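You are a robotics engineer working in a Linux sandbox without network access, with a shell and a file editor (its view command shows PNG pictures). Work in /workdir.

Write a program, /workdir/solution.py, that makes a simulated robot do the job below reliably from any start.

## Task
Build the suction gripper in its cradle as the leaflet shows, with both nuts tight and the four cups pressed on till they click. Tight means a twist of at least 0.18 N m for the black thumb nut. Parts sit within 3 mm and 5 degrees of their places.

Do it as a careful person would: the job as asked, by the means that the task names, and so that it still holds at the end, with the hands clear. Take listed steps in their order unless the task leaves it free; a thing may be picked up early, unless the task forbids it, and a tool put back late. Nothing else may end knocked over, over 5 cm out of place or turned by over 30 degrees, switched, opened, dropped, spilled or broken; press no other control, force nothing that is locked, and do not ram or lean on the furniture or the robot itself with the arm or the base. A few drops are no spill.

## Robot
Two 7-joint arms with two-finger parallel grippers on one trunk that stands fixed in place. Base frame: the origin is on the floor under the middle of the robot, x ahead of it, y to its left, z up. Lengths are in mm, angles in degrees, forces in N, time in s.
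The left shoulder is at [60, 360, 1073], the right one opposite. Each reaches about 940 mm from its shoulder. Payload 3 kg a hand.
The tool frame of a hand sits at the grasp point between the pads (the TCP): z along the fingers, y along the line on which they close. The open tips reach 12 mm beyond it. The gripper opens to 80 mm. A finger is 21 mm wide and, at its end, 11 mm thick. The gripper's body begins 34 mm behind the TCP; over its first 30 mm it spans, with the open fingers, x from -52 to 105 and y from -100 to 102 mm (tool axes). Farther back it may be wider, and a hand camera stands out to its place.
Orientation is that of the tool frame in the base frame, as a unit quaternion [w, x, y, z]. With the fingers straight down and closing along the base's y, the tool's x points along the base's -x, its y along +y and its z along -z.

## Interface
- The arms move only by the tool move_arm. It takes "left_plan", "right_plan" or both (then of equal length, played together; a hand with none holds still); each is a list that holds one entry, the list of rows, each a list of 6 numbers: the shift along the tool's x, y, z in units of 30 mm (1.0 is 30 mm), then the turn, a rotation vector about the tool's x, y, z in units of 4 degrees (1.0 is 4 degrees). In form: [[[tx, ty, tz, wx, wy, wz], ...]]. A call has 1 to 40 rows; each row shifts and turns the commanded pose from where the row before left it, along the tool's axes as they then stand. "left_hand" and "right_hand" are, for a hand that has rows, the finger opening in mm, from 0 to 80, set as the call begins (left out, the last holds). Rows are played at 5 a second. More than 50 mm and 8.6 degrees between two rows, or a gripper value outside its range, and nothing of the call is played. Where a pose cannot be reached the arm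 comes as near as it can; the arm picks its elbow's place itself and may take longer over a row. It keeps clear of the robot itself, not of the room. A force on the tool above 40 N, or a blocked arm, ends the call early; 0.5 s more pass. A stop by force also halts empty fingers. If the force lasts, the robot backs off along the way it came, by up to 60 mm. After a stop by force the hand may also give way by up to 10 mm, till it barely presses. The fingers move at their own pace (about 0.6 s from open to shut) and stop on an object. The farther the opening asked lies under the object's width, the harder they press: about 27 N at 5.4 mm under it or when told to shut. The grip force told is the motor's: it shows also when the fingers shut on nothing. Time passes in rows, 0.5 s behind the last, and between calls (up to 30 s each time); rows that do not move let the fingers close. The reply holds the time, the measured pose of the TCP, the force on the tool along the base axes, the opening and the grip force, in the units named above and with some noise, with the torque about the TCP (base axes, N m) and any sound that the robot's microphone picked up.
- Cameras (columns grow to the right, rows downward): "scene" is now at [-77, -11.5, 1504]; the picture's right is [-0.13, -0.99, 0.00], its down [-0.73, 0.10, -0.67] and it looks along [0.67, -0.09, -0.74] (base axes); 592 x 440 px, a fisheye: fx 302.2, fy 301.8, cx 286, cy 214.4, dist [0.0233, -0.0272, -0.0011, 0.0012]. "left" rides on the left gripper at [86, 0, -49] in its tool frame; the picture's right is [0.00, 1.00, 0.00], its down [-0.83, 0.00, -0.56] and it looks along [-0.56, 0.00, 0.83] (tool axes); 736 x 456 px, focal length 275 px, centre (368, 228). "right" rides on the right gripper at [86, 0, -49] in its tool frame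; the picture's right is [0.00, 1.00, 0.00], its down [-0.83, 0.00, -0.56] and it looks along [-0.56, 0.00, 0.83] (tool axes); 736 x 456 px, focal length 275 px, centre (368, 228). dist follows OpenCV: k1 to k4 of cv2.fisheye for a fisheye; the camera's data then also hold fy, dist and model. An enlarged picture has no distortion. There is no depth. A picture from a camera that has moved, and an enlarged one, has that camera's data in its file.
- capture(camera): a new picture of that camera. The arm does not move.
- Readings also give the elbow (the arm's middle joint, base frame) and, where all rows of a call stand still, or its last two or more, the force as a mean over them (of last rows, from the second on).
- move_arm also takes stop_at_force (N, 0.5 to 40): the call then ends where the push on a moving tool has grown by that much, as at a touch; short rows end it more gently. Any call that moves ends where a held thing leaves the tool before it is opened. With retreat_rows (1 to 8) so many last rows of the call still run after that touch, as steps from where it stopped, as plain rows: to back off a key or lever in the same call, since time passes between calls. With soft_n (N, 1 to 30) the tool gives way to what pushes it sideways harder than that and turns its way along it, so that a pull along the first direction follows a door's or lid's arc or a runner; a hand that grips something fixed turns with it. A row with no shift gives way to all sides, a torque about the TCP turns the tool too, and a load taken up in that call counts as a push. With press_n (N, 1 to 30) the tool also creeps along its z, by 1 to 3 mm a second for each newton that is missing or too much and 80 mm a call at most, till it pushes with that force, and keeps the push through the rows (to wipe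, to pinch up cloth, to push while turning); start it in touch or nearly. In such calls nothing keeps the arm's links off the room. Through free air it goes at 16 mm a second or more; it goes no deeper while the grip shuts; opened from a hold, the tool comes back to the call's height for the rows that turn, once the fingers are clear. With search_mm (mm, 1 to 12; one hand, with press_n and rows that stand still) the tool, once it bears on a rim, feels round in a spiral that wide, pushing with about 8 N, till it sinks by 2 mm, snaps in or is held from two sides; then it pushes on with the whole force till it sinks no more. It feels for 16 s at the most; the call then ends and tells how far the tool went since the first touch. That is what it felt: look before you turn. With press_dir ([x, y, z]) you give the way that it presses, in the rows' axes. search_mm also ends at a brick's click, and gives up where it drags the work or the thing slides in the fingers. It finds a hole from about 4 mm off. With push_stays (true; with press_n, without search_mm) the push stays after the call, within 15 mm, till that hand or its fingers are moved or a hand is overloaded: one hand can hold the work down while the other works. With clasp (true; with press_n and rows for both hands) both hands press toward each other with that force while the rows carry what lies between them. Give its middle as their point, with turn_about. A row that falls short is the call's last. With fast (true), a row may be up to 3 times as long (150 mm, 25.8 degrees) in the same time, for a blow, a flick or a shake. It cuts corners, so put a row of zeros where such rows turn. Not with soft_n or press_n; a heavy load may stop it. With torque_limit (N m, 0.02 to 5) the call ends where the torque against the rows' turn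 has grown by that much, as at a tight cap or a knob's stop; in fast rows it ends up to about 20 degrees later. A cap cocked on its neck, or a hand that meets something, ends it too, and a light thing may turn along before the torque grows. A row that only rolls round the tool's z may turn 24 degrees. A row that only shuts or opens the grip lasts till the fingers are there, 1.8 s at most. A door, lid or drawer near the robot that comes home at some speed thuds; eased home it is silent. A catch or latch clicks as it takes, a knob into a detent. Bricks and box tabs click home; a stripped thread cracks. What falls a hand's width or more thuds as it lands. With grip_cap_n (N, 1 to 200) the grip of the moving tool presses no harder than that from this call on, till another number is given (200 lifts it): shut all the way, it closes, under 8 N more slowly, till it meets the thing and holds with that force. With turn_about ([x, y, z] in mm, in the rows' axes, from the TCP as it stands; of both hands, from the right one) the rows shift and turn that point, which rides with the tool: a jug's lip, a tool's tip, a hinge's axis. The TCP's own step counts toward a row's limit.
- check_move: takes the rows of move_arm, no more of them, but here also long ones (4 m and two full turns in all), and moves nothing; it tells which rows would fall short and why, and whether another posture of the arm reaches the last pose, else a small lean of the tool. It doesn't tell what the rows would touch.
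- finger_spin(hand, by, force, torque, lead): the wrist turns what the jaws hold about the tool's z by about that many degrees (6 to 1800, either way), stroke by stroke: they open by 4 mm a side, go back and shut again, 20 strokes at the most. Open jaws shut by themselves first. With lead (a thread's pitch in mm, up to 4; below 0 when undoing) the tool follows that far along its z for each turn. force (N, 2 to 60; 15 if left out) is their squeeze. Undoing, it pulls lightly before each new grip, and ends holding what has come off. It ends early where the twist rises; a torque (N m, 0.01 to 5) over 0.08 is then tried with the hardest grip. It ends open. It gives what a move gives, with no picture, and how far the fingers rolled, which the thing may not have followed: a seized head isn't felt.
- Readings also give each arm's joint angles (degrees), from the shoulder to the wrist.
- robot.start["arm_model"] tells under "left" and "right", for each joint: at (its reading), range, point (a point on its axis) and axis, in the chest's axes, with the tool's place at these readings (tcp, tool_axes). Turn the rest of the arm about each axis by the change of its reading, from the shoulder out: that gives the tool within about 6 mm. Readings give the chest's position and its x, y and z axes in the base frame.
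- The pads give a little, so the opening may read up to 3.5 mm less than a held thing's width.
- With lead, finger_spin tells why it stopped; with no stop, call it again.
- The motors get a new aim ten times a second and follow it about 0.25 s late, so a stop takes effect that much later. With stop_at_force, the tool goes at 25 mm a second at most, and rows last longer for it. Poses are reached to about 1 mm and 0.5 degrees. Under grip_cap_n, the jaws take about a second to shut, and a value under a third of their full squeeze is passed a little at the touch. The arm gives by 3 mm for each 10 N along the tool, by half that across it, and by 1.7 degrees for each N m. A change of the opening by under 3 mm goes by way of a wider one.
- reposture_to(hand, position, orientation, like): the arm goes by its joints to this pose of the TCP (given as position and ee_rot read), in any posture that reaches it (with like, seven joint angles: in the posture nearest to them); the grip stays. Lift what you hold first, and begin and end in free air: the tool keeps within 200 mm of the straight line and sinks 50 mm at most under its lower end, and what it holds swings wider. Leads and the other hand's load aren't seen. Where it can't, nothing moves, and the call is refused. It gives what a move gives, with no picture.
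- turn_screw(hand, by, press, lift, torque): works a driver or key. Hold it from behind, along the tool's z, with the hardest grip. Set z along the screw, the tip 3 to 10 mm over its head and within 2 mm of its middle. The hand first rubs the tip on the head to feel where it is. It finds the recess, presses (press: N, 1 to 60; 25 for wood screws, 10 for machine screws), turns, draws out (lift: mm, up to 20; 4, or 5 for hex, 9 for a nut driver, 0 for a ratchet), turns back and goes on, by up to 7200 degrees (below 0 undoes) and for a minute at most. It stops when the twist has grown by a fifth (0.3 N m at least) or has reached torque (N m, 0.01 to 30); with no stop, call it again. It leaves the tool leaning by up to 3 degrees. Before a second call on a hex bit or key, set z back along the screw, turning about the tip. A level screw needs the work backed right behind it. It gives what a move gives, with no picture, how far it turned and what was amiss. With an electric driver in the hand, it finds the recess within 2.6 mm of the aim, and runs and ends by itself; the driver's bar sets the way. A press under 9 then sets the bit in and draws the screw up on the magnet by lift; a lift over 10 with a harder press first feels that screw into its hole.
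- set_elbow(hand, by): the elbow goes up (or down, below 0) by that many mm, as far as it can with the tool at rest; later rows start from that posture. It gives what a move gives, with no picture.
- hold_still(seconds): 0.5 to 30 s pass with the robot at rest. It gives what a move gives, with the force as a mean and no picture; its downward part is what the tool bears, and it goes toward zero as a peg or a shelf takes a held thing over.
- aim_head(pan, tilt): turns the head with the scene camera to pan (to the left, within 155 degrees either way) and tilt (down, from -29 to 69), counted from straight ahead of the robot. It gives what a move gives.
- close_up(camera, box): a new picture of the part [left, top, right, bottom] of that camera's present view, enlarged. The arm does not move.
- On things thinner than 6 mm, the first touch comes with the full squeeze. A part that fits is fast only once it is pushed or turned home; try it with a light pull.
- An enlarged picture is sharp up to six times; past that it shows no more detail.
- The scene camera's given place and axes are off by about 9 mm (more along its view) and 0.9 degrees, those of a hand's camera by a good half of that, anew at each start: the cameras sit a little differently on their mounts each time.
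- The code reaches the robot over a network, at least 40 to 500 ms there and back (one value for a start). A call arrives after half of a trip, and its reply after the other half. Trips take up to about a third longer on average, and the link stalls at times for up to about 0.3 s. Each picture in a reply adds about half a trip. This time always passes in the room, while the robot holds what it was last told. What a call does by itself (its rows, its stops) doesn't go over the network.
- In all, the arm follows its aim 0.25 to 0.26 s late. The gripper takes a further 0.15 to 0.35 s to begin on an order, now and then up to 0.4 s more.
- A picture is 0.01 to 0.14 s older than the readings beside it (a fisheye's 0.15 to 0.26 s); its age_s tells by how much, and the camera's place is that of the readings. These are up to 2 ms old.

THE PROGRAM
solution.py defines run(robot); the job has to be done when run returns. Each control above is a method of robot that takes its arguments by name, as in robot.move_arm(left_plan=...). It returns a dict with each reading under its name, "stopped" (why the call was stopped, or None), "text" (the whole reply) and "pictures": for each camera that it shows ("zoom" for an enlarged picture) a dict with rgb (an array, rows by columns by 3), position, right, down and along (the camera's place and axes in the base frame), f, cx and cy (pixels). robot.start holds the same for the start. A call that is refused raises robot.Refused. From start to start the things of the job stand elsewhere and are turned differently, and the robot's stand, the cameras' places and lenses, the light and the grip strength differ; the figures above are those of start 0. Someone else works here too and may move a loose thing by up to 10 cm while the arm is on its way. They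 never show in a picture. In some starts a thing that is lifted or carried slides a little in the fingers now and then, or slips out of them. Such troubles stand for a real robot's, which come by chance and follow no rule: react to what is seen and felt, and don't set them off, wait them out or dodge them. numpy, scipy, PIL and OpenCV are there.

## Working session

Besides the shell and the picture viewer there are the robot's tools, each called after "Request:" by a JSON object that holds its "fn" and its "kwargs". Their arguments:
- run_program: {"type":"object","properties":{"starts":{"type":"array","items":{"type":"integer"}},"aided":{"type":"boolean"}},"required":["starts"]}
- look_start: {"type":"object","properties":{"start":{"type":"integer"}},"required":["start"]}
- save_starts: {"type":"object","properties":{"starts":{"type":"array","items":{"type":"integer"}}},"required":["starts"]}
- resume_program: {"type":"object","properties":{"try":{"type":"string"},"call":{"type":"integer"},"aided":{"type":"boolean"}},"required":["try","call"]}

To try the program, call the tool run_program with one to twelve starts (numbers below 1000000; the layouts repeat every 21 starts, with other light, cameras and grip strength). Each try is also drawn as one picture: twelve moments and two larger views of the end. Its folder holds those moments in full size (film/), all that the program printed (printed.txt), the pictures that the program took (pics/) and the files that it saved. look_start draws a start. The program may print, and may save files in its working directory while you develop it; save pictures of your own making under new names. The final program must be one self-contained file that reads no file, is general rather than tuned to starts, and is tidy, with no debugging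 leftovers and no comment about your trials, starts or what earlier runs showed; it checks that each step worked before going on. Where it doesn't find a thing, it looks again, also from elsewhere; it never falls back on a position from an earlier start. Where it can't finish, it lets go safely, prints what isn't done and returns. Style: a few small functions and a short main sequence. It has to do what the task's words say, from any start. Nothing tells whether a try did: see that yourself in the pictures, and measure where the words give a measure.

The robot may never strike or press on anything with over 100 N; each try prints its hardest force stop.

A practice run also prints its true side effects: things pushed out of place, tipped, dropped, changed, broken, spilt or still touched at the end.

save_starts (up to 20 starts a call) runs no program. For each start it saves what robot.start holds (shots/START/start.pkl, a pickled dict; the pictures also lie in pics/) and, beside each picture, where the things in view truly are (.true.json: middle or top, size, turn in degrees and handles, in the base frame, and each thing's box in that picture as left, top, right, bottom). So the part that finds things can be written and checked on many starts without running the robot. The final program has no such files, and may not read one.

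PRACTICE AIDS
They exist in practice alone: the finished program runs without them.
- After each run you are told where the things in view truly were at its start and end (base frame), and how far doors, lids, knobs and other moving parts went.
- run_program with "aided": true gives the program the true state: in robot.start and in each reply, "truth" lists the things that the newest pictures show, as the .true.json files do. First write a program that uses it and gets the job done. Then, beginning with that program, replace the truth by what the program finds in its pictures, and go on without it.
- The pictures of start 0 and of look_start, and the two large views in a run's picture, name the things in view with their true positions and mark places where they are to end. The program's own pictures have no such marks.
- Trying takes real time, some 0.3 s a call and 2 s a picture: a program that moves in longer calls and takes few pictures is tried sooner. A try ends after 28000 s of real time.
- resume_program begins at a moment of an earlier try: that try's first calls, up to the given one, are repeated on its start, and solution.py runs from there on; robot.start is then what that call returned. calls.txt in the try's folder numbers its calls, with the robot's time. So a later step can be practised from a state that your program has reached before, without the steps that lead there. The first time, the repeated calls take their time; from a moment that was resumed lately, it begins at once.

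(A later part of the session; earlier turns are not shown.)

```bash
cd /workdir; cat dev/src/28_bench.py dev/src/30_hand.py
```

```text
# ---------------------------------------------------------------- the bench

class Bench:
    """What is known of the bench: the cradle, the bare wood, the parts, and where a hand has met something."""
    CELL = 2
    SPOTS = grid(np.arange(300, 1200, CELL), np.arange(-800, 800, CELL), [TABLE])[:, :, 0]

    def __init__(self):
        self.cradle, self.loose, self.mounted, self.bumps = None, [], [], []
        self.bare = np.zeros(self.SPOTS.shape[:2], bool)

    def cells(self, points):
        index = np.rint((points - self.SPOTS[0, 0])[..., :2] / self.CELL).astype(int)
        return tuple(np.moveaxis(np.clip(index, 0, np.subtract(self.bare.shape, 1)), -1, 0))

    def note_wood(self, view):
        colours = cv2.blur(np.nan_to_num(view.sample(self.SPOTS)), (2, 2))
        r, g, b = np.moveaxis(colours / view.wood + 0.01, -1, 0)
        self.bare |= (np.abs(np.log(b / r)) < 0.15) & (np.abs(np.log(r / g)) < 0.07) & (r > 0.5)

    def forget(self, part):
        self.loose = [other for other in self.loose if other is not part]

    def to_do(self, kind):
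        return len(kind.seats) - sum(part.kind is kind for part in self.mounted)

    def missing(self, kind):
        """Whether a part of that kind is neither mounted nor known to lie somewhere."""
        return sum(part.kind is kind and part.score >= Part.SURE for part in self.loose) < self.to_do(kind)

    def all_known(self):
        """Whether every part is accounted for, with one in a hand."""
        known = sum(part.score >= Part.SURE for part in self.loose) + len(self.mounted)
        return known + 1 >= sum(len(kind.seats) for kind in KINDS)

    def hulls(self, parts):
        return ([self.cradle.apply(hull) for hull in FIXTURES]
                + [part.pose.apply(hull) for part in parts for hull in part.kind.hulls])

    def hide(self, view):
        """Leave what has been built out of a picture."""
        for hull in self.hulls(self.mounted):
            view.blank(hull)

    def within(self, point):
        """Whether a point is on the bench, and before or beside the leaflet."""
        x, y, _ = self.cradle.inverse().apply(point)
        return -195 < x < (255 if abs(y) < 225 else 335) and abs(y) < 640

    def sunk(self, points):
        """How deep these points dip into the bench or a plate."""
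        local = self.cradle.inverse().apply(points)
        over = [((local > plate[0] + 3) & (local < plate[-1] - 3))[:, :2].all(1) for plate in PLATES]
        return (PLATE[2] * np.any(over, 0) - local[:, 2]).max()

    def ground(self, *but, ahead=None):
        """The height of all that stands on the bench; behind the parts, what isn't wood counts as a steep slope.

        but: parts to leave out; ahead: a kind whose turn has come, so that the build has grown
        """
        heights = np.zeros(self.bare.shape, np.float32)
        if self.cradle is not None:
            behind = self.cradle.inverse().apply(self.SPOTS)[..., 0] > 245
            unknown = binary_opening(behind & ~self.bare, np.ones((9, 9)))      # thin streaks are the wood's grain
            heights += np.minimum(2 * self.CELL * distance_transform_edt(unknown), 280)
            coming = [Part(kind, self.cradle @ pose(*seat) @ pose(x, y, 2))
                      for kind in {NUT: KINDS[:1], SLEEVE: KINDS[:2], CUP: KINDS}.get(ahead, ())
                      for seat in kind.seats for x, y in product((-3, 3), repeat=2)]
            hulls = self.hulls(part for part in self.loose + self.mounted + coming if part not in but)
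            for hull in sorted([*map(self.cradle.apply, PLATES + PEGS), *hulls], key=lambda hull: hull[:, 2].max()):
                corners = cv2.convexHull(np.column_stack(self.cells(hull)[::-1]).astype(np.int32))
                cv2.fillConvexPoly(heights, corners, float(hull[:, 2].max() - TABLE))
        return Ground(self, heights + TABLE)


class Ground:
    """Heights on the bench, with all things widened by a small and by a generous margin."""

    def __init__(self, bench, heights):
        self.bench = bench
        self.maps = [cv2.dilate(heights, cv2.getStructuringElement(cv2.MORPH_ELLIPSE, (n, n))) for n in (3, 11)]
        self.room = bench.CELL * distance_transform_edt(bench.bare & (heights <= TABLE))

    def clearance(self, points):
        """How far each set of points stays above everything, for both margins."""
        cells = self.bench.cells(points)
        return [(points[..., 2] - heights[cells]).min(-1) for heights in self.maps]


# ---------------------------------------------------------------- the arms

PAD = np.array([10.5, 0, 12])       # half of a pad, in the tool's axes
FINGER = np.vstack([slab((-10.5, 10.5), (0, 11), (-12, 12)), slab((-10.5, 10.5), (5, 25), (-34, -27))])
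# The skin of the gripper's body and of the camera.
HULL = np.vstack([slab(x, (-y, y), z, spacing=8) for x, y, z in (
    ((-25, 25), 103, (-34, -34)), ((-34, -34), 103, (-38, -38)), ((33, 33), 103, (-45, -45)),
    ((-44, -44), 85, (-46, -46)), ((-48, -48), 85, (-53, -53)), ((44, 44), 85, (-53, -53)),
    ((-51, -51), 85, (-100, -60)), ((51, 51), 85, (-100, -60)),
    ((-53, -39), 17, (-55, -41)), ((70, 100), 17, (-48, -48)), ((108, 116), 17, (-74, -66)))]
    + [slab((-40, 40), (y, y), (-110, -46), spacing=8) for y in (-102, 102)])
DOME = 56 * (turn("z", np.arange(0, 360, 30))[:, None] @ turn("y", [30, 55, 80]) @ -UP).reshape(-1, 3)
OPEN = 80
GAP, TIGHT_GAP = 18, 9              # how much wider than a part the fingers open
STILL = [0.0] * 6


def fingers(opening):
    return [(FINGER + (0, opening / 2, 0)) * (1, side, 1) for side in (-1, 1)]


class Hand:
    """One arm with its gripper and camera."""
    STRETCH = 715.0                 # shoulder to wrist, nearly straight

    def __init__(self, robot, bench, name):
        self.robot, self.bench, self.name = robot, bench, name
        self.side = 1 if name == "left" else -1
        self.shoulder = np.array(robot.start["chest position"]) + robot.start["arm_model"][name]["point"][0]
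        self.reply = robot.start
        self.aim = self.pose
        self.camera = self.pose.inverse() @ camera_pose(robot.start["pictures"][name])
        self.mount, self.cradle, self.woods = np.zeros(6), None, []
        self.load, self.parked, self.busy, self.clicked = None, False, False, False

    def reading(self, what):
        return self.reply[f"{self.name}_{what}"]

    @property
    def pose(self):
        w, x, y, z = self.reading("ee_rot")
        return Pose(np.array(self.reading("position")), Rotation.from_quat([x, y, z, w]).as_matrix())

    def roll(self, p, R):
        """The tool's turn about the vertical, from the middle of the wrist's range."""
        yaw = np.degrees(np.arctan2(-R[..., 1, 0] - R[..., 0, 1], R[..., 1, 1] - R[..., 0, 0]))
        return (yaw - bearing(p - self.shoulder) + 45 * self.side + 180) % 360 - 180

    def slack(self, p, R):
        """How far the arm is from being stretched out at these tool poses."""
        z = R[..., 2]
        arm = p - 207 * z - self.shoulder
        along = (arm * z).sum(-1)
        across = np.linalg.norm(arm - along[..., None] * z, axis=-1)
        return self.STRETCH - np.hypot(along, across - 88)

    def wrist(self, tools):
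        """Points under the wrist and the forearm, at each of a row of tool poses."""
        z = tools.R[..., 2]
        hinge = unit(np.cross(z, self.shoulder - tools.p))
        wrist = tools.p - 207 * z + 88 * np.cross(hinge, z)
        balls = [tools.p - 140 * z, tools.p - 200 * z, *(wrist + hinge * side for side in (-75, 0, 75)),
                 wrist + 90 * unit(self.shoulder - wrist)]
        return np.hstack([ball[:, None] + DOME for ball in balls])

    def strain(self, tools):
        """How awkward each of a row of tool poses is for the arm; inf where it can't take it."""
        z, out = tools.R[..., 2], unit((tools.p - self.shoulder) * (1, 1, 0))
        outward, sideways = np.degrees(np.arcsin(np.clip((z * [out, np.cross(UP, out)]).sum(-1), -1, 1)))
        slack, roll, lean = self.slack(*tools), np.abs(self.roll(*tools)), tilt(-z)
        able = (slack > 0) & (lean < 46) & (roll + np.abs(sideways) < 155)
        able &= outward < np.maximum(5, 55 - 0.18 * slack)
        return np.where(able, lean + roll / 20 + 10 * ramp(slack, 25, 0) + 40 * ramp(slack, 6, 0), np.inf)

    def effort(self, tools, opening, ground, touch=0):
        """The strain, and more where the hand has little room or has met something before; inf where it has none.

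        touch is how far the fingertips may be kept from their goal by something under them.
        """
        effort = self.strain(tools)
        able = effort < np.inf
        skin = np.vstack([np.vstack(fingers(opening)) - touch * UP, HULL])
        near, wide = ground.clearance(tools.pick(able).spread(skin))
        room = (near > 1) & (ground.clearance(self.wrist(tools.pick(able)))[1] > 1)
        effort[able] += np.where(room, 12 * (wide < 1), np.inf)
        bumps = sum(ramp(np.linalg.norm(bump.way_to(tools) * (3, 3, 0.3, 2, 2, 1), axis=-1), 70, 25)
                    for bump in self.bench.bumps)
        return effort + np.where(bumps < 1.5, 60 * bumps, np.inf)

    def between(self, start, goal, step, via=()):
        """The poses on the way to a goal, which keep the wrist within its range."""
        ends = np.array([[*swing(-UP, q.R[:, 2]), self.roll(*q) + bearing(q.p - self.shoulder) - 45 * self.side]
                         for q in (start, goal)])
        places = np.array([start.p, *via, goal.p])
        far = np.r_[0, np.linalg.norm(np.diff(places, axis=0), axis=1).cumsum()]
        count = int(max(far[-1] / step, np.linalg.norm(ends[1] - ends[0]) / 7)) + 2
        turns = np.linspace(*ends, count)
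        return Pose(np.column_stack([np.interp(np.linspace(0, far[-1], count), far, values) for values in places.T]),
                    rotation(turns[:, :3]) @ turn("z", turns[:, 3]) @ DOWN)

    def detour(self, start, goal):
        """The places by which a load gets to the goal with the least of its way over the cradle."""
        around = self.cradle.apply(AROUND)
        places = np.vstack([start.p, goal.p, around[self.slack(around + 60 * UP, goal.R) > 5]])
        legs = self.cradle.inverse().apply(np.linspace(places[:, None], places[None], 25))
        cost = np.linalg.norm(legs[0] - legs[-1], axis=-1) * (1 + 8 * (np.abs(legs) < PLATE).all(-1).mean(0)) + 20
        onward = shortest_path(cost, indices=1, return_predecessors=True)[1]
        place = onward[0]
        while place != 1:
            yield places[place]
            place = onward[place]

    def ask(self, control, **arguments):
        try:
            return control(**arguments)
        except self.robot.Refused as refusal:
            raise Failed(f"the robot refused: {refusal}") from None

    def call(self, control, goal=None, **arguments):
        """Use a control of the robot; returns why it was stopped, or None.

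        The joints stick a little, so only half of a small miss is taken as the error of the commanded pose.
        """
        self.reply, self.parked, self.busy = self.ask(control, **arguments), False, True
        self.aim = self.pose
        if goal and not self.reply["stopped"] and np.linalg.norm(goal.way_to(self.pose)) < 6:
            self.aim = goal.moved(goal.way_to(self.pose) / 2)
        self.clicked |= "snap" in self.reply["text"]
        if self.load and (abs(self.reading("opening") - self.load.width) > 5 or "left the tool" in self.reply["text"]):
            kind, self.load = self.load.kind, None
            raise Failed(f"the {kind.name} has left the fingers")
        return self.reply["stopped"]

    def play(self, rows, opening=None, **options):
        if opening is not None:
            options[f"{self.name}_hand"] = float(opening)
        for first in range(0, len(rows), 40):
            if self.call(self.robot.move_arm, **{f"{self.name}_plan": [rows[first:first + 40]]}, **options):
                break
        return self.reply["stopped"]

    def rows(self, path, step):
        rows = []
        for start, goal in zip([self.aim, *path], path):
            way = self.between(start, goal, step)
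            for i in range(len(way.p) - 1):
                row = way.pick(i).inverse() @ way.pick(i + 1)
                rows.append(np.r_[row.p / 30, Rotation.from_matrix(row.R).as_rotvec(degrees=True) / 4].tolist())
            rows += [STILL] * (step > 10)
        return rows + [STILL] * 2

    def move(self, *path, step=35, **options):
        stopped = self.play(self.rows(path, step), goal=path[-1], **options)
        if stopped:
            self.bench.bumps.append(path[-1])
            raise Failed(f"the {self.name} arm was {stopped}")

    def feel(self, goal, step, force):
        """Move until the goal or a touch; returns whether something was touched."""
        return bool(self.play(self.rows([goal], step), goal=goal, stop_at_force=force))

    def travel(self, goal, **options):
        """Go to the goal clear of everything: high and quickly when empty, gently and just above things with a load."""
        ends = [q.raised(TABLE - q.p[2]) for q in (self.pose, goal)]
        way = self.between(*ends, 8, self.detour(*ends) if self.load else ())
        front = self.load.held.apply(self.load.kind.points) if self.load else np.vstack(fingers(OPEN))
        points = np.hstack([way.spread(np.vstack([front, *fingers(self.reading("opening")), HULL])), self.wrist(way)])
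        heights = 16 - self.bench.ground().clearance(points)[1]
        if not (self.load and self.bench.all_known()):
            heights[:] = max(heights.max() + 3, TABLE + 60 - points[..., 2].min())
        heights[[0, -1]] = np.maximum(heights[[0, -1]], np.array([self.pose.p[2], goal.p[2]]) - TABLE)
        rows = np.arange(len(heights))
        heights = (heights - 9 * np.maximum(np.abs(rows - rows[:, None]) - 1, 0)).max(1)
        stops, step = (rows, 10) if self.load else ((0, -1), 35)
        self.move(*map(way.raised(heights).pick, stops), goal, step=step, **options)

    def park(self):
        if not self.parked:
            self.travel(Pose(np.array([400, 420 * self.side, TABLE + 300]), DOWN))
        self.parked, self.busy = True, False

    def wood_near(self, target, view):
        """The colour of the wood in this view or, if it shows too little, in the nearest one that did."""
        wood = wood_pixels(view)
        if wood.size > view.image.size / 4 or not self.woods:
            self.woods.insert(0, (target, np.median(wood, axis=0)))
        return min(self.woods, key=lambda seen: np.linalg.norm(seen[0] - target))[1]

    def picture(self, target, span):
        """An enlarged picture that shows at least span mm around the target."""
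        x, y, depth = (self.pose @ self.camera).inverse().apply(target)
        half = np.clip(275 * span / depth / 2, 38, 228) * np.array([736 / 456, 1])
        middle = np.clip(np.array([x, y]) * 275 / depth + (368, 228), half, (736, 456) - half)
        box = [int(round(v)) for v in (*(middle - half), *(middle + half))]
        picture = self.ask(self.robot.close_up, camera=self.name, box=box)["pictures"]["zoom"]
        axes = camera_pose(picture).R
        view = View(picture, Pose(self.pose.p + axes @ self.camera.R.T @ self.camera.p, axes), self.mount)
        view.wood = self.wood_near(target, view)
        for finger in () if self.load else fingers(self.reading("opening") - 3) + fingers(self.reading("opening") + 3):
            view.blank(self.pose.apply(finger * (1.15, 1, 1) + UP))
        return view

    def viewpoint(self, target, distance, around, lean):
        """A tool pose that aims the camera at the target, leaning out as far as the reach demands."""
        out = bearing(target - self.shoulder)
        for extra in range(0, 41, 4):
            R = turn("z", out) @ turn("y", -extra) @ turn("z", -around * self.side) @ turn("y", lean) @ DOWN
            eye, along = R @ self.camera.p, R @ self.camera.R[:, 2]
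            p = target - eye - along * max(distance, (target[2] - eye[2] - TABLE - 135) / along[2])
            if self.slack(p, R) > 15:
                break
        return Pose(p, R)

    def look(self, target, span, distance, around=0, lean=0):
        self.travel(self.viewpoint(target, distance, around, lean), opening=OPEN)
        return self.picture(target, span)
```

```bash
cd /workdir; cat dev/src/40_plan.py dev/src/50_look.py
```

```text
# ---------------------------------------------------------------- planning

# A way to take a part: the tool's pose, the part's pose in the tool, and the fingers' opening on it and around it.
Hold = namedtuple("Hold", "effort kind tool held width opening")
# What to do with a part: it goes to a seat or to a bare spot, or it is a bar that makes a stroke.
Plan = namedtuple("Plan", "effort hand part hold seat spot stroke", defaults=[None] * 3)
# A way to sweep a far part nearer: a row of poses of the bar that does it.
Stroke = namedtuple("Stroke", "effort part bars")
QUARTER_TURN = 250                  # the effort of taking a part once more to turn it by a quarter


def easiest(options):
    return min((option for option in options if option and option.effort < np.inf),
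               key=lambda option: option.effort, default=None)


def first(options):
    return next(filter(None, options), None)


def hold_by(hand, part, ground, grip, lean, short=0, high=0, touch=0):
    """The easiest way to take the part by a grip, with the fingers leaning so against its axis; or None.

    They may also stop short of it, or high on it, and take it with their tips.
    """
    R = turn("y", lean) @ DOWN
    grasp = grip.pose @ Pose(np.array([short * np.sign(lean), 0, high + np.abs(R[2]) @ PAD - PAD[2]]), R)
    tools = part.pose @ part.kind.spins @ grasp
    floor = max(part.points[:, 2].min(), TABLE) + 2.9
    rise = np.maximum(floor - tools.spread(np.vstack(fingers(grip.width + GAP)))[..., 2].min(1), 0)
    inside = -rise[:, None] * tools.R[:, 2] * (1, 0, 1)
    tools = tools.raised(rise)
    off_pads = (np.abs(inside) > 0.85 * PAD + 1e-6).any(1)
    extra = np.where(off_pads, np.inf, 3 * (short + high) + 15 * (grip is not part.kind.grips[0]))
    for gap in (GAP, TIGHT_GAP):
        effort = hand.effort(tools, grip.width + gap, ground, touch) + extra + 2 * (GAP - gap)
        best = effort.argmin()
        if effort[best] < np.inf:
            held = Pose(inside[best], np.eye(3)) @ grasp.inverse()
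            return Hold(effort[best], part.kind, tools.pick(best), held, grip.width, grip.width + gap)
    return None


def straight_holds(hand, part, ground, touch=0):
    """The ways to take the part in which it can go onto its pin."""
    grip = part.kind.grips[0]
    leans = range(-part.kind.lean, part.kind.lean + 1, 10) if part.tilt < 15 else ()
    return list(filter(None, (hold_by(hand, part, ground, grip, lean, touch=touch) for lean in leans)))


def holds(hand, part, ground):
    """The plain ways to take the part at all; if there are none the delicate ones, or else those by its ends."""
    grips, leans = part.kind.grips, (*range(-120, 121, 10), -45, 45)
    if 15 < part.tilt < 165:
        choices = (product(grips, leans), product(grips, range(-135, 136, 5)),
                   product([part.kind.ends], range(-40, 41, 10), [0], (0, 10, 14)))
    else:
        choices = ([*product(grips, leans), *product(grips, (-40, -30, 30, 40), [8])],
                   product(grips, range(-45, 46, 3), (0, 6), (0, 4, 8)))
    return first(list(filter(None, (hold_by(hand, part, ground, *way) for way in ways))) for ways in choices) or []


def onto_seat(hand, hold, seat, ground):
    """The effort of bringing a held part to its seat, and the part's pose there."""
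    targets = seat @ hold.kind.spins
    effort = hand.effort(targets @ hold.held.inverse(), hold.width + GAP, ground, touch=6)
    return effort.min(), Pose(seat.p, targets.R[effort.argmin()])


def onto_spot(hand, hold, spot, ground, touch=0):
    """The effort of setting a held part down on a spot and of what is then left to do, and its pose there.

    It is left upright, or leaning so little that it rights itself, or else on its side
    and crosswise to the arm, from where it is easily stood up; upside down only as a last resort.
    """
    heading, lean = grid(np.arange(0, 360, 15), np.arange(-45, 46, 5)).reshape(-1, 2).T
    R = turn("z", heading) @ turn("y", lean) @ DOWN @ hold.held.R
    off = np.abs((tilt(R[..., 2]) + 45) % 90 - 45)
    R, off = R[off < 23], off[off < 23]
    if not len(R):
        return np.inf, None
    targets = hold.kind.resting(R, *spot)
    room = ground.room[ground.bench.cells(targets.spread(hold.kind.points[::5]))].min(1)
    lengthwise = np.abs(R[..., 2] @ unit((spot - hand.shoulder) * (1, 1, 0)))
    effort = hand.effort(targets @ hold.held.inverse(), hold.width + GAP, ground, touch)
    effort += np.where(room > 15, 3 * off, np.inf) + targets.spread(hold.kind.middle[None])[:, 0, 2] - TABLE
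    effort += hold.kind.upset(R) * (QUARTER_TURN + 50 * lengthwise + 60 * ramp(room, 55, 15))
    return effort.min(), targets.pick(effort.argmin())


def direct_plans(hands, part, seats, ground):
    """The ways to take the part straight to one of the seats."""
    for hand in hands:
        for hold, seat in product(straight_holds(hand, part, ground), seats):
            where = hand.cradle @ pose(*seat)
            effort = hold.effort + onto_seat(hand, hold, where, ground)[0] + np.linalg.norm(where.p - part.middle) / 25
            if effort < np.inf:
                yield Plan(effort, hand, part, hold, seat=seat)


def bare_spots(hand, near, ground):
    """Spots of bare wood within the hand's reach, the near, roomy and comfortable ones first."""
    spots, room = Bench.SPOTS[::12, ::12].reshape(-1, 3), ground.room[::12, ::12].ravel()
    slack = hand.slack(spots, DOWN)
    order = np.argsort(np.linalg.norm(spots - near, axis=1) - 6 * np.minimum(room, 70) - 2 * np.minimum(slack, 70))
    return spots[order[((room > 34) & (slack > -40))[order]]]


def can_be_righted(hand, part, spot, ground):
    """Whether the hand can turn a fallen part a quarter toward upright."""
    return any(onto_spot(hand, hold, spot, ground)[0] < QUARTER_TURN * part.upset
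               for hold in holds(hand, part, ground) if part.kind.fallen(DOWN @ hold.held.R) < 90 * part.upset - 20)


def relay_plan(hands, part, seats):
    """An easy way to stand the part where it can be taken to one of the seats when its turn comes, or None."""
    def plan(hand, ways, spot):
        there = Part(part.kind, pose(*spot, bearing(part.pose.R[:, 0])))
        near = [other for other in hands if other.slack(there.middle, DOWN) > 10]
        if not any(direct_plans(near, there, seats, later)):
            return None
        best = easiest(Plan(hold.effort + onto_spot(hand, hold, spot, now)[0], hand, part, hold, spot=spot)
                       for hold in ways)
        there = best and Part(part.kind, part.kind.released(onto_spot(hand, best.hold, spot, now)[1]))
        if there and there.upset and not can_be_righted(hand, there, spot, now):
            return None if there.covers(part) else best._replace(effort=best.effort + QUARTER_TURN)
        return best

    now, later = hands[0].bench.ground(part), hands[0].bench.ground(part, ahead=part.kind)
    plans = []
    for hand in hands:
        if ways := holds(hand, part, now):
            found = filter(None, (plan(hand, ways, spot) for spot in bare_spots(hand, part.middle, now)[:250]))
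            plans += islice(found, 12 if part.upset else 3)
    return easiest(plans)


def strokes(hand, part, ground):
    """The free ways in which a bar that reaches out aslant from the hand can sweep the part nearer."""
    for side, slant, overlap in product((-1, 1), range(15, 80, 8), (25, 12)):
        R = turn("z", bearing(hand.shoulder - part.middle) + side * slant)
        push = -side * R[:, 1]
        behind = ((part.middle - part.points) @ push).max() + 18
        start = Pose(np.r_[part.middle[:2], TABLE + 4] + (75 - overlap) * R[:, 0] - behind * push, R)
        shifts = Pose(np.outer(np.arange(0, 130, 7), push), turn("z", np.zeros(19)))
        swept = np.vstack([start.apply(BAR.points * (1.05, 1.4, 1)), part.points + 4 * UP])
        free = np.cumprod(ground.clearance(shifts.spread(swept))[0] > 0).sum()
        gain = np.diff(hand.slack(part.middle + shifts.p[[1, max(free - 1, 1)]], DOWN))[0]
        if gain > 12:
            yield Stroke(-3 * min(gain, 70) - overlap, part, shifts.pick(slice(free)) @ start)


def rake_plans(hands, part):
    """The ways to fetch a part that no hand can reach, with a loose bar held by one stem."""
    bench = hands[0].bench
    if any(holds(hand, part, bench.ground(*bench.loose)) for hand in hands):
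        return
    for hand, bar in product(hands, (bar for bar in bench.loose if bar.kind is BAR and bar.tilt < 15)):
        around, beyond = bench.ground(bar), bench.ground(bar, part)
        ways = (hold_by(hand, bar, around, Grip(pose(60, 0, 30, yaw), 8), lean)
                for yaw, lean in product(range(0, 360, 15), (-42, -30, -18, 18, 30, 42)))
        for hold, stroke in product(filter(None, ways), strokes(hand, part, beyond)):
            effort = hand.effort(stroke.bars @ hold.held.inverse(), hold.width, around).max()
            yield Plan(effort + hold.effort + stroke.effort, hand, bar, hold, stroke=stroke)


def awkward(hands, part):
    """Whether no hand could take the part straight to a seat when its turn comes."""
    if not part.handy:
        part.handy = any(direct_plans(hands, part, part.kind.seats, hands[0].bench.ground(part, ahead=part.kind)))
    return not part.handy


def blockers(hands, part):
    """The neighbours without which there would be room to take the part."""
    bench = hands[0].bench
    return (other for other in bench.loose if 0 < np.linalg.norm(other.middle - part.middle) < 140
            and any(holds(hand, part, bench.ground(part, other)) for hand in hands))


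def best_plan(hands, kind, seats):
    """What to do next so that a part of this kind gets to one of the seats, or None.

    Awkward parts are moved first, while what is built is still low and a bar is at hand.
    """
    bench = hands[0].bench
    due = [part for part in bench.loose if part.kind is kind]
    hard = [part for part in bench.loose if awkward(hands, part)]
    return (first(relay_plan(hands, part, part.kind.seats) for part in hard)
            or first(easiest(rake_plans(hands, part)) for part in hard)
            or easiest(plan for part in due for plan in direct_plans(hands, part, seats, bench.ground(part)))
            or easiest(relay_plan(hands, part, seats) for part in due)
            or first(relay_plan(hands, other, other.kind.seats) for part in due for other in blockers(hands, part)))


# ---------------------------------------------------------------- looking

def get_bearings(hand):
    """Find the cradle and calibrate the hand's camera on it."""
    for x, y, offset in ((720, 60, 0), (760, -60, 25), (650, 200, -25)):
        rough = find_cradle(hand.look(np.array([x, y * hand.side, TABLE]), 600, 380))
        if rough:
            views = [hand.look(rough.p + 35 * UP, 230, distance, around + offset, lean)
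                     for distance, around, lean in ((250, -60, 0), (280, 20, -15), (250, 110, 10), (260, 180, 25))]
            hand.mount, hand.cradle = calibrate(views, rough)
        if hand.cradle:
            hand.bench.cradle = hand.cradle
            return
    raise Failed("the cradle was not found")


def scan(hand, target, around=0):
    """Look at a stretch of the bench and note the bare wood and the loose parts there."""
    bench = hand.bench
    target = np.r_[target[:2], TABLE]
    view = hand.look(target, 290, 280, around)
    bench.note_wood(view)
    bench.hide(view)
    found = [part for kind in filter(bench.missing, KINDS)
             for part in find_parts(kind, view, target, 110, (kind.rests[:1], kind.rests[1:]),
                                    least=0 if kind in VIVID else Part.DOUBTFUL, enough=0.6)]
    bench.loose = distinct(bench.loose + [part for part in found if bench.within(part.middle)])


def survey(hand, around=0):
    """Scan the hand's half of the bench."""
    for row, x in enumerate((-120, 20, 160)):
        for y in (90, 280, 470)[::(-1) ** row]:
            scan(hand, hand.cradle.apply((x, y * hand.side, 0)), around)


def close_view(hand, kind, middle, around):
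    return hand.look(middle, 2 * kind.radius + 40, 200, around)


def in_depth(part, view):
    """The poses, nearer and farther, in which the part would look much the same in that view."""
    ray = part.middle - view.camera.p
    return [Pose(part.pose.p + ray * rise / ray[2], part.pose.R) for rise in (0, *np.arange(-10.5, 11, 1.4))]


def settled(kind, where):
    """A measured pose, made to rest on the bench or on a plate where it nearly does."""
    if kind is SLEEVE and where.R[2, 2] < 0:
        where = where @ kind.over
    R = turn("z", bearing(where.R[:, 0])) if tilt(where.R[:, 2]) < 4 else where.R
    low = where.apply(kind.points)[:, 2].min()
    floor = TABLE if low < TABLE + 4 else TABLE + PLATE[2] if low < TABLE + 12 else low
    return kind.resting(R, *where.apply(kind.middle)[:2], floor)


def measure(hand, part, views, tilts, play):
    """How well the part fits the views at best, and in which pose; one that dips into the bench counts less."""
    kind, foot = part.kind, np.r_[part.middle[:2], max(part.points[:, 2].min(), TABLE)]
    fits = [best_fit(kind, in_depth(seen, view), views, play)
            for view in views for seen in find_parts(kind, view, foot, 10, tilts, play)]
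    fits += [fit(kind, twin, views, play) for _, where in fits for twin in (where, where @ kind.over)]
    fits = [(score - 0.2 * ramp(hand.bench.sunk(where.apply(kind.points)), 2.5, 5), where) for score, where in fits]
    return max(fits, key=lambda found: found[0], default=(0, None))


def locate(hand, part):
    """Measure a loose part from two or three sides; returns whether it is there, and else strikes it from the list."""
    bench, kind = hand.bench, part.kind
    bench.forget(part)
    views = [close_view(hand, kind, part.middle, around) for around in (0, 150)]
    rests = [[rest] for rest in kind.rests]
    score, where = measure(hand, part, views, rests, RESTING)
    if score < 0.65:
        views.append(close_view(hand, kind, part.middle, 75))
        free = measure(hand, part, views, rests, RESTING)
        propped = measure(hand, part, views, (range(15, 90, 15), range(90, 180, 15)), PROPPED)
        score, where = propped if propped[0] > free[0] + 0.05 else free
    log("locate", kind.name, score, len(views), where and where.apply(kind.middle), where and tilt(where.R[:, 2]), truth(part.middle))
    if score > 0.45:
        bench.loose = distinct(bench.loose + [Part(kind, settled(kind, where), Part.MEASURED)])
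    return score > 0.45


def check_unmoved(hand, part):
    """From above the part, make sure that it still stands where it was measured."""
    view = hand.picture(part.middle, 2 * part.kind.radius + 20)
    score, where = fit(part.kind, part.pose, [view], np.eye(6))
    log("unmoved", score, where.apply(part.kind.middle) - part.middle, truth(part.middle))
    if score < 0.35 or np.linalg.norm(where.apply(part.kind.middle) - part.middle) > 3:
        hand.bench.forget(part)
        raise Failed(f"the {part.kind.name} has been moved")


def measure_load(hand):
    """See how the part lies between the pads, where it may have slid or swung; it must not hang by its edge."""
    kind, tool, held = hand.load.kind, hand.pose, hand.load.held
    view = hand.picture((tool @ held).apply(kind.middle), 2 * kind.radius + 25)
    near = [(tool @ Pose(np.zeros(3), turn("y", swung)) @ held).raised(-drop)
            for drop in (0, *np.arange(-3, 8, 1.4)) for swung in (0, -4, 4, -8, 8, -13, 13)]
    far = [(tool @ pose(aside, 0, 0) @ held).raised(-drop)
           for drop in (12, *np.arange(8, 17, 1.2)) for aside in (0, -3, 3, -6, 6)]
    score, where = best_fit(kind, near, [view], block_diag(tool.R * (0.7, 0.5, 1.5), tool.R * (1, 2, 0.5)))
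    slid, hanging = best_fit(kind, far, [view], block_diag(tool.R * (4, 0.5, 4), tool.R * (1, 4, 0.5)))
    log("load", score, held.way_to(tool.inverse() @ where), where.apply(kind.middle), truth(tool.p), slid)
    hand.load = hand.load._replace(held=tool.inverse() @ (hanging if slid > score else where))
    if score < max(slid, 0.48):
        raise Failed(f"the {kind.name} has slid too far in the fingers")


def on_pin(hand, kind, seat):
    """The part that sits at or above a seat, or None."""
    views = [close_view(hand, kind, seat.apply(kind.middle), around) for around in (150, 0)]
    guesses = [seat @ pose(x, y, z) for z in np.arange(0, kind.pin.height, 1.5)
               for x, y in ((0, 0), (-1.5, 0), (1.5, 0), (0, -1.5), (0, 1.5))]
    score, where = best_fit(kind, guesses, views, np.diag([2, 2, 2, 1, 1, 2.0]))
    log("on_pin", kind.name, score, hand.cradle.inverse().apply(where.p), tilt(where.R[:, 2]), bearing(where.R[:, 0]), truth(where.apply(kind.middle)))
    return Part(kind, where, score) if score > 0.45 else None


def measure_seat(hand, kind, seat):
    """A seat's pose, from its pin: the beam has some play in the cradle, and so has a bar between its ribs."""
    seat, tip = hand.cradle @ pose(*seat), kind.pin.height * UP
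    views = [close_view(hand, kind.pin, seat.apply(kind.pin.middle), around) for around in (0, 130)]
    guesses = [seat @ pose(x, y, 0) for x, y in product((0, -1.5, 1.5, -3, 3), repeat=2)]
    score, where = best_fit(kind.pin, guesses, views, np.diag([2, 2, 0.5, 0.1, 0.1, 0.1]))
    log("seat", score, seat.inverse().apply(where.apply(tip)) - tip)
    return Pose(np.r_[where.apply(tip)[:2], seat.p[2]], seat.R) if score > 0.4 else seat
```

```bash
cd /workdir; cat dev/src/60_steps.py; cat dev/debug.py dev/build.sh dev/plantest.py
```

```text
# ---------------------------------------------------------------- handling

def grasp(hand, part, hold):
    """Come down around the part and shut the fingers on it."""
    hand.travel(hold.tool.raised(50), opening=hold.opening)
    check_unmoved(hand, part)
    hand.move(hold.tool.raised(38), step=8)
    if hand.feel(hold.tool, 5, 5) and hand.pose.p[2] > hold.tool.p[2] + 3:
        log("bump", hand.pose.p - hold.tool.p, hand.reading("contact_force"), hand.reading("moment"))
        hand.bench.bumps.append(hold.tool)
        raise Failed(f"the hand met something beside the {part.kind.name}")
    short = hold.tool.inverse().apply(hand.pose.p) * (1, 0, 1)
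    log("grasp", hold.tool.inverse().apply(hand.pose.p), hand.reply["stopped"])
    hand.load = hold._replace(held=Pose(hold.held.p - short, hold.held.R))
    hand.bench.forget(part)
    hand.play([STILL] * 2, opening=0, goal=hand.aim)
    log("shut", hand.reading("opening"), hand.reading("finger_force"), hand.reading("contact_force"))


def let_go(hand):
    """Open the fingers a little, if they press, and rise clear."""
    hand.load = None
    if hand.reading("finger_force") > 3:
        hand.play([STILL] * 2, opening=min(hand.reading("opening") + GAP, OPEN), goal=hand.aim)
    hand.move(hand.pose.raised(45), step=10)


def set_down(hand, spots):
    """Stand the held part on the first of these spots that will do, if need be with the fingertips touching first."""
    kind, ground = hand.load.kind, hand.bench.ground()
    for touch, spot in product((0, 5, 12), spots):
        effort, target = onto_spot(hand, hand.load, spot, ground, touch)
        if effort < np.inf:
            hand.travel((target @ hand.load.held.inverse()).raised(20))
            hand.feel((target @ hand.load.held.inverse()).raised(-3), 2, 3)
            log("set down", spot, (hand.pose @ hand.load.held).p - target.p, tilt(target.R[:, 2]), hand.reply["stopped"] and "stopped")
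            let_go(hand)
            hand.bench.loose.append(Part(kind, kind.released(target)))
            return
    raise Failed(f"there is no place to put the {kind.name} down")


def sweep(hand, stroke):
    """Lower the held bar behind a far part and draw it along."""
    tools, part = stroke.bars @ hand.load.held.inverse(), stroke.part
    hand.travel(tools.pick(0).raised(40))
    hand.feel(tools.pick(0), 5, 3)
    hand.feel(tools.pick(-1), 4, 6)
    shift = (hand.pose.p - tools.p[1]) * (1, 1, 0)
    log("swept", shift, hand.pose.p - tools.p[-1], hand.reading("contact_force"), hand.reply["stopped"])
    hand.bench.forget(part)
    hand.bench.loose.append(Part(part.kind, Pose(part.pose.p + shift, part.pose.R)))
    hand.move(hand.pose.raised(40), step=8)


def press(hand, force, **options):
    """Push straight down, whichever way the tool leans."""
    hand.play([STILL] * 8, press_n=force, press_dir=(-hand.pose.R[2]).tolist(), **options)
    log("  press", force, options, hand.pose.p, hand.reading("contact_force"))


def peck(hand, tool):
    """Feel down toward the tool's pose from just above the pin; returns how far the tool stays from there."""
    hand.move(tool.raised(hand.load.kind.pin.height + 3), step=3)
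    hand.feel(tool.raised(-2), 1.5, 4)
    log("  felt", hand.pose.p - tool.p, hand.reading("contact_force"), hand.reply["stopped"] and "stopped")
    return hand.pose.p - tool.p


def thread_holds(hand):
    """Turn the nut a little on the tip of its stud and try it with a light pull."""
    hand.play([[0, 0, 0, 0, 0, 5.0]] * 2 + [STILL], press_n=2)
    started = hand.aim
    hand.move(started.raised(4), step=1.5)
    rise, pull = hand.pose.p[2] - started.p[2], -hand.reading("contact_force")[2]
    log("  pulled", rise, pull)
    hand.move(started, step=1.5)
    return rise < 0.8 + pull


def start_nut(hand, tool):
    """Set the nut on the tip of its stud, anew if the arm has strayed; returns whether its thread has caught."""
    if tilt(-tool.R[:, 2]) > 3 or np.linalg.norm(hand.load.held.p[:2]) > 2:
        return False
    return any(np.hypot(x, y) < 0.9 and gap < NUT.pin.height + 2 and thread_holds(hand)
               for x, y, gap in (peck(hand, tool) for _ in range(4)))


def slide_on(hand, tool):
    """Slide the held part down its pin, a little to the side where it bears on the tip; returns whether it went on.

    A bar is not pushed, for the loose beam would tip under it.
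    """
    kind = hand.load.kind
    for aside, heading in [(0, 0)] * 2 + list(product((1.2, 2.4), (0, 180, 90, 270))):
        gap = peck(hand, Pose(tool.p + aside * turn("z", heading)[:, 0], tool.R))[2]
        if gap > kind.pin.height + 2:
            return False
        if gap > 4 and kind is not BAR:
            hand.feel(hand.pose.raised(-gap - 2), 1.5, 10)
            log("  pushed", hand.pose.p - tool.p, hand.reading("contact_force"))
        if hand.pose.p[2] - tool.p[2] < kind.pin.height - 4:
            return True
    return False


def put_on(hand, seat):
    """Carry the held part to its seat and put it over the pin."""
    kind = hand.load.kind
    for _ in range(2):
        effort, target = onto_seat(hand, hand.load, seat, hand.bench.ground())
        if effort == np.inf:
            break
        hand.travel((target @ hand.load.held.inverse()).raised(kind.pin.height + 17))
        measure_load(hand)
        tool = target @ hand.load.held.inverse()
        hand.move(tool.raised(kind.pin.height + 8), step=3)
        if (start_nut if kind is NUT else slide_on)(hand, tool):
            return
    raise Failed(f"the {kind.name} did not go onto its pin")


def tighten(hand):
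    """Run the nut in the fingers down its stud; returns whether it came tight."""
    hand.load = None
    for torque in (0.28, 0.28, 0.24, 0.22):
        stopped = hand.call(hand.robot.finger_spin, hand=hand.name, by=1200, force=15, torque=torque, lead=1.0)
        log("spin", hand.reply["fingers rolled"], stopped, hand.pose.p)
        if stopped and "torque asked for" in stopped:
            return True
    return False


def fasten(hand):
    """Make the held part fast on its pin and let go; returns whether that was felt or heard."""
    kind, fast = hand.load.kind, True
    if kind is NUT:
        fast = tighten(hand)
    elif kind is CUP:
        for force in (12, 25):
            if force == 12 or not hand.clicked:
                press(hand, force)
        fast = hand.clicked
    let_go(hand)
    return fast


def recover(hand):
    """After a mishap: put down what is still held, or else get clear and see what lies around."""
    for _ in range(3):
        place = hand.pose.p
        try:
            if hand.load:
                return set_down(hand, bare_spots(hand, place, hand.bench.ground()))
            let_go(hand)
            for around in (0, 150) if hand.cradle else ():
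                scan(hand, place, around)
            return
        except Failed as trouble:
            print(f"Trying again: {trouble}.")
    raise GaveUp(f"the {hand.name} hand can't get free")


def attempt(step, hands, *arguments):
    """Try a step and get over any mishap in it; returns what the step does, or None."""
    try:
        return step(hands, *arguments)
    except Failed as trouble:
        print(f"Trying again: {trouble}.")
    for hand in hands:
        if hand.busy:
            recover(hand)
    return None


# ---------------------------------------------------------------- the job

def use(hand, hands):
    """Get the other arm out of the way."""
    for other in hands:
        if other is not hand:
            other.park()
    hand.clicked = False
    return hand


def get_ready(hands, hand):
    """Calibrate a hand's camera and survey its half of the bench; returns True."""
    get_bearings(use(hand, hands))
    survey(hand)
    return True


def take_stock(hands):
    """Measure the parts that were only glimpsed, and the likeliest doubtful ones as long as some are missing."""
    bench = hands[0].bench
    for _ in range(24):
        vague = [part for part in bench.loose
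                 if part.score < Part.MEASURED and (part.score >= Part.SURE or bench.missing(part.kind))]
        if not vague:
            break
        part = max(vague, key=lambda part: (min(part.score, Part.SURE), -part.middle[1]))
        hand = use(min(hands, key=lambda hand: np.linalg.norm(hand.shoulder - part.middle)), hands)
        if not locate(hand, part) and part.score >= Part.SURE:
            scan(hand, part.middle, 75)
    bench.loose = [part for part in bench.loose if part.score == Part.MEASURED]


def choose(hands, kind, seats):
    """The next thing to do for this kind of part; the bench is searched again if there is nothing."""
    bench = hands[0].bench
    for around in (None, 50, 150, 100):
        if around:
            log("RESURVEY", [(part.kind.name[-3:], part.middle[:2].round().astype(int).tolist(), round(part.score, 2), round(part.tilt)) for part in bench.loose])
            bench.loose = [part for part in bench.loose if part.kind is not kind]
            for hand in hands:
                survey(use(hand, hands), around)
        take_stock(hands)
        plan = best_plan(hands, kind, seats)
        if plan:
            return plan
    raise GaveUp(f"no {kind.name} was found within reach")


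def push_home(hand, part):
    """Take hold of a part that sits loose or high on its pin and make it fast."""
    hold = easiest(straight_holds(hand, part, hand.bench.ground(), touch=6))
    if not hold:
        raise Failed(f"the {part.kind.name} can't be taken on its pin")
    grasp(hand, part, hold)
    if part.kind is not NUT:
        press(hand, 15, search_mm=2)
    return fasten(hand)


def mount(plan):
    """Bring the planned part to its seat and make it fast; returns it as it is seen there, or None."""
    hand, kind, fast = plan.hand, plan.part.kind, False
    seat = measure_seat(hand, kind, plan.seat)
    grasp(hand, plan.part, plan.hold)
    try:
        put_on(hand, seat)
        fast = fasten(hand)
    except Failed as trouble:
        print(f"Trying again: {trouble}.")
        recover(hand)
    for tries_left in (2, 1, 0):
        part = on_pin(hand, kind, seat)
        if not part or (fast or kind in (BAR, SLEEVE)) and part.pose.p[2] < seat.p[2] + 2:
            return part
        fast = tries_left and push_home(hand, part)
    raise GaveUp(f"a {kind.name} is on its pin but not fast")


def next_move(hands, kind, seats):
    """Mount a part of that kind on one of the free seats, or make ready for that by moving a part."""
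    plan = choose(hands, kind, seats)
    hand, part = use(plan.hand, hands), plan.part
    log("PLAN", part.kind.name, hand.name, plan.seat or ("RAKE" if plan.stroke else plan.spot[:2]), "from %d,%d t%d e%d lean%d roll%d slack%d open%d" % (*part.middle[:2], part.tilt, plan.effort, tilt(-plan.hold.tool.R[:, 2]), hand.roll(*plan.hold.tool), hand.slack(*plan.hold.tool), plan.hold.opening))
    if plan.stroke:
        grasp(hand, part, plan.hold)
        sweep(hand, plan.stroke)
        set_down(hand, bare_spots(hand, part.middle, hand.bench.ground()))
    elif not plan.seat:
        grasp(hand, part, plan.hold)
        set_down(hand, [plan.spot])
    elif part := mount(plan):
        hand.bench.mounted.append(part)
        seats.remove(plan.seat)


def mount_all(hands, kind):
    """One step of the leaflet: all the parts of a kind."""
    seats = list(kind.seats)
    for _ in range(40):
        attempt(next_move, hands, kind, seats)
        if not seats:
            return
    raise GaveUp(f"a {kind.name} could not be mounted")


def withdraw(hand):
    """Put down what the hand still holds and take the arm away."""
    try:
        if hand.load:
            recover(hand)
        hand.park()
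    except (Failed, GaveUp) as trouble:
        print(f"The {hand.name} arm is not clear: {trouble}.")


def run(robot):
    bench = Bench()
    hands = [Hand(robot, bench, name) for name in ("left", "right")]
    try:
        for hand in hands:
            if not any(attempt(get_ready, hands, hand) for _ in range(3)):
                raise GaveUp(f"the {hand.name} hand could not find its bearings")
        for kind in KINDS:
            mount_all(hands, kind)
        print("The suction gripper is built.")
    except GaveUp as trouble:
        rest = ", ".join(f"{bench.to_do(kind)} x {kind.name}" for kind in KINDS if bench.to_do(kind))
        print(f"Not finished: {trouble}. Not yet mounted: {rest}.")
    for hand in hands:
        withdraw(hand)


np.set_printoptions(precision=2, suppress=True, linewidth=250)
import time as _t
_t0, _c0 = _t.time(), _t.process_time()
_state = dict(wait=0, clock=0, pics=0, calls=0, truth={})
_run, _print = run, print


def print(*a):
    def f(x):
        if isinstance(x, (float, np.floating)): return "%.2f" % x
        if isinstance(x, tuple): return "(" + ",".join(map(f, x)) + ")"
        if isinstance(x, list): return "[" + " ".join(map(f, x)) + "]"
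        return str(x)
    _lines.append("%4.0f c%d p%d [w%.0f r%.0f u%.0f] " % (_state["clock"], _state["calls"], _state["pics"], _t.time() - _t0, _state["wait"], _t.process_time() - _c0) + " ".join(map(f, a)))
    open("log.txt", "a").write(_lines[-1] + "\n")


_lines = []
LIMIT = 2700
log = print


def truth(p):
    t = _state.get("seen") or []
    x = min(t, key=lambda x: np.linalg.norm(np.array(x["centre"]) - p), default=None)
    return x and "T:%s %d,%d,%d t%d" % (x["name"][-3:], *x["centre"], x["tilt"])


class Spy:
    def __init__(self, robot):
        self._r, self.start, self.Refused = robot, robot.start, robot.Refused
        self._views = []

    def __getattr__(self, name):
        def call(**k):
            t = _t.time()
            r = getattr(self._r, name)(**k)
            _state["wait"] += _t.time() - t
            open("times.txt", "a").write("%d %s %.1f %.1f\n" % (_state["calls"] + 1, name, r.get("clock", _state["clock"]) - _state["clock"], _t.time() - t))
            _state["calls"] += 1
            if _state["clock"] > LIMIT or sum("RESURVEY" in l for l in _lines) > 2: raise SystemError("debug cap")
            if r.get("truth"): _state["truth"] = r["truth"]
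            if name == "close_up": _state["seen"] = r.get("truth")
            _state["clock"] = r.get("clock", _state["clock"])
            if name == "close_up": _state["pics"] += 1
            for l in r["text"].split("\n"):
                if l.startswith("heard") or "short" in l or "reach" in l: print("   !", l[:200])
            if r["stopped"] and "as much as was asked" not in r["stopped"] and name == "move_arm": print("   !", r["stopped"][:200])
            return r
        return call


_picture = Hand.picture
_meta = []


def _pic(self, target, span):
    import json
    v = _picture(self, target, span)
    held = self.load and [self.load.kind.name, self.load.held.p.tolist(), self.load.held.R.tolist()]
    open("views.jsonl", "a").write(json.dumps(dict(n=_state["pics"], hand=self.name, tcp=self.pose.p.tolist(), R=self.pose.R.tolist(), given=[v.given.p.tolist(), v.given.R.tolist()],
         mount=self.mount.tolist(), target=np.asarray(target).tolist(), opening=self.reading("opening"), held=held, truth=_state.get("seen"),
         wood=v.wood.tolist(), cradle=self.cradle and [self.cradle.p.tolist(), self.cradle.R.tolist()])) + "\n")
    return v


Hand.picture = _pic


def run(robot):
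    import traceback
    try:
        _run(Spy(robot))
    except Exception:
        print(traceback.format_exc())
        _print(traceback.format_exc()[-200:])
    _print("\n".join(l[:140] for l in _lines if any(k in l for k in ("finished", "built")))[-300:])
#!/bin/sh
# debug build: dev/build.sh [extra files]; final build: dev/build.sh final
cd /workdir
if [ "$1" = final ]; then cat dev/src/*.py | grep -v '^ *log(' > solution.py; else cat dev/src/*.py dev/debug.py "$@" > solution.py; fi
python3 -m py_compile solution.py && wc -l solution.py
exec(open('/workdir/dev/offline.py').read())
class Rob: pass
def layout(s):
    T={}
    for f in glob.glob(f'/workdir/shots/{s}/pics/*.true.json'):
        for t in json.load(open(f))['things']: T[(t['name'],tuple(t['centre']))]=t
    return list(T.values())
def setup(s,lying=None):
    r=Rob(); r.start=pickle.load(open(f'/workdir/shots/{s}/start.pkl','rb'))
    T=layout(s); b=Bench()
    beam=[t for t in T if 'beam' in t['name']]
    c=beam[0]['centre'] if beam else {0:(714,-129),18:(749,47)}[s]
    b.cradle=pose(c[0],c[1],TABLE)
    l=b.cradle.inverse().apply(b.SPOTS); x,y=l[...,0],l[...,1]
    b.bare=(b.SPOTS[...,0]>520)&(abs(y)<650)&(x<450)&~((abs(x)<88)&(abs(y)<119))&~((x>260)&(abs(y)<220))&~((abs(x-85)<52)&(abs(y-260)<52))&~((abs(x-72)<64)&(abs(y+285)<64))
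    for t in T:
        n=t['name'].split()[-1]
        if n in KN:
            k=KN[n]; tl=t['tilt'] if t['tilt']>15 else 0
            R=turn('z',t['yaw']+90*(k is BAR) if lying is None or not tl else lying)@turn('x',tl)
            b.loose.append(Part(k,k.resting(R,*t['centre'][:2],748 if t['foot_top_z'][0]>745 else 740)))
    hands=[Hand(r,b,n) for n in('left','right')]
    for h in hands: h.cradle=b.cradle
    return b,hands
def lean(R): return tilt(-R[:,2])
def sim(s,lying=None,shake=None):
    b,hands=setup(s,lying); out=[]; t0=time.time()
    import os
    f=f'/tmp/bench_017_start{s}.pkl'
    if os.path.exists(f): b.bare=pickle.load(open(f,'rb'))[2]
    if shake: shake(b)
    for k in KINDS:
        seats=list(k.seats); n=0
        while seats and n<12:
            n+=1
            p=best_plan(hands,k,seats)
            if not p: out.append(f'NOPLAN {k.name} {[((q.middle-b.cradle.p).round(),round(q.tilt)) for q in b.loose if q.kind is k]}'); break
            g=b.ground(p.part); b.loose.remove(p.part); c=p.part.kind.name.split()[-1][0]+p.hand.name[0].upper()+'%.0f'%lean(p.hold.tool.R)+'!'*(p.hold.opening<p.hold.width+GAP)
            if p.seat:
                seats.remove(p.seat); b.mounted.append(Part(k,b.cradle@pose(*p.seat))); out.append(c)
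            else:
                e,t=onto_spot(p.hand,p.hold,p.spot,g); 
                b.loose.append(Part(p.part.kind,p.part.kind.released(t)))
                out.append(f'[{c}w{p.hold.width} s{p.hand.slack(*p.hold.tool):.0f} {p.part.middle[0]:.0f},{p.part.middle[1]:.0f}>{lean((t@p.hold.held.inverse()).R):.0f}/{tilt(t.R[:,2]):.0f} @{p.spot[0]:.0f},{p.spot[1]:.0f}]')
        if n==12 and seats: out.append('LOOP'); break
    print(s,'%.0fs'%(time.time()-t0),' '.join(out),flush=True)
def mover(seed):
    rng=np.random.default_rng(seed)
    def f(b):
        for _ in range(200):
            q=b.loose[rng.integers(len(b.loose))]
            if q.kind is BAR: continue
            a=rng.uniform(0,360); xy=q.middle[:2]+rng.uniform(40,100)*turn('z',a)[:2,0]
            rest=180 if rng.random()<.6 else rng.choice(q.kind.rests[1:])
            new=Part(q.kind,settled(q.kind,q.kind.resting(turn('z',rng.uniform(0,360))@turn('x',rest),*xy,740)))
            g=b.ground(q)
            if b.within(new.middle) and g.room[b.cells(new.points)].min()>3:
                b.forget(q); b.loose.append(new); print('  moved',q.kind.name,rest,xy.round(),'r%.0f'%np.hypot(xy[0]-60,abs(xy[1])-360),flush=True); return
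    return f
if __name__=='__main__':
    for s in map(int,sys.argv[1:]): sim(s%20,shake=mover(s) if s>=20 else None)
```

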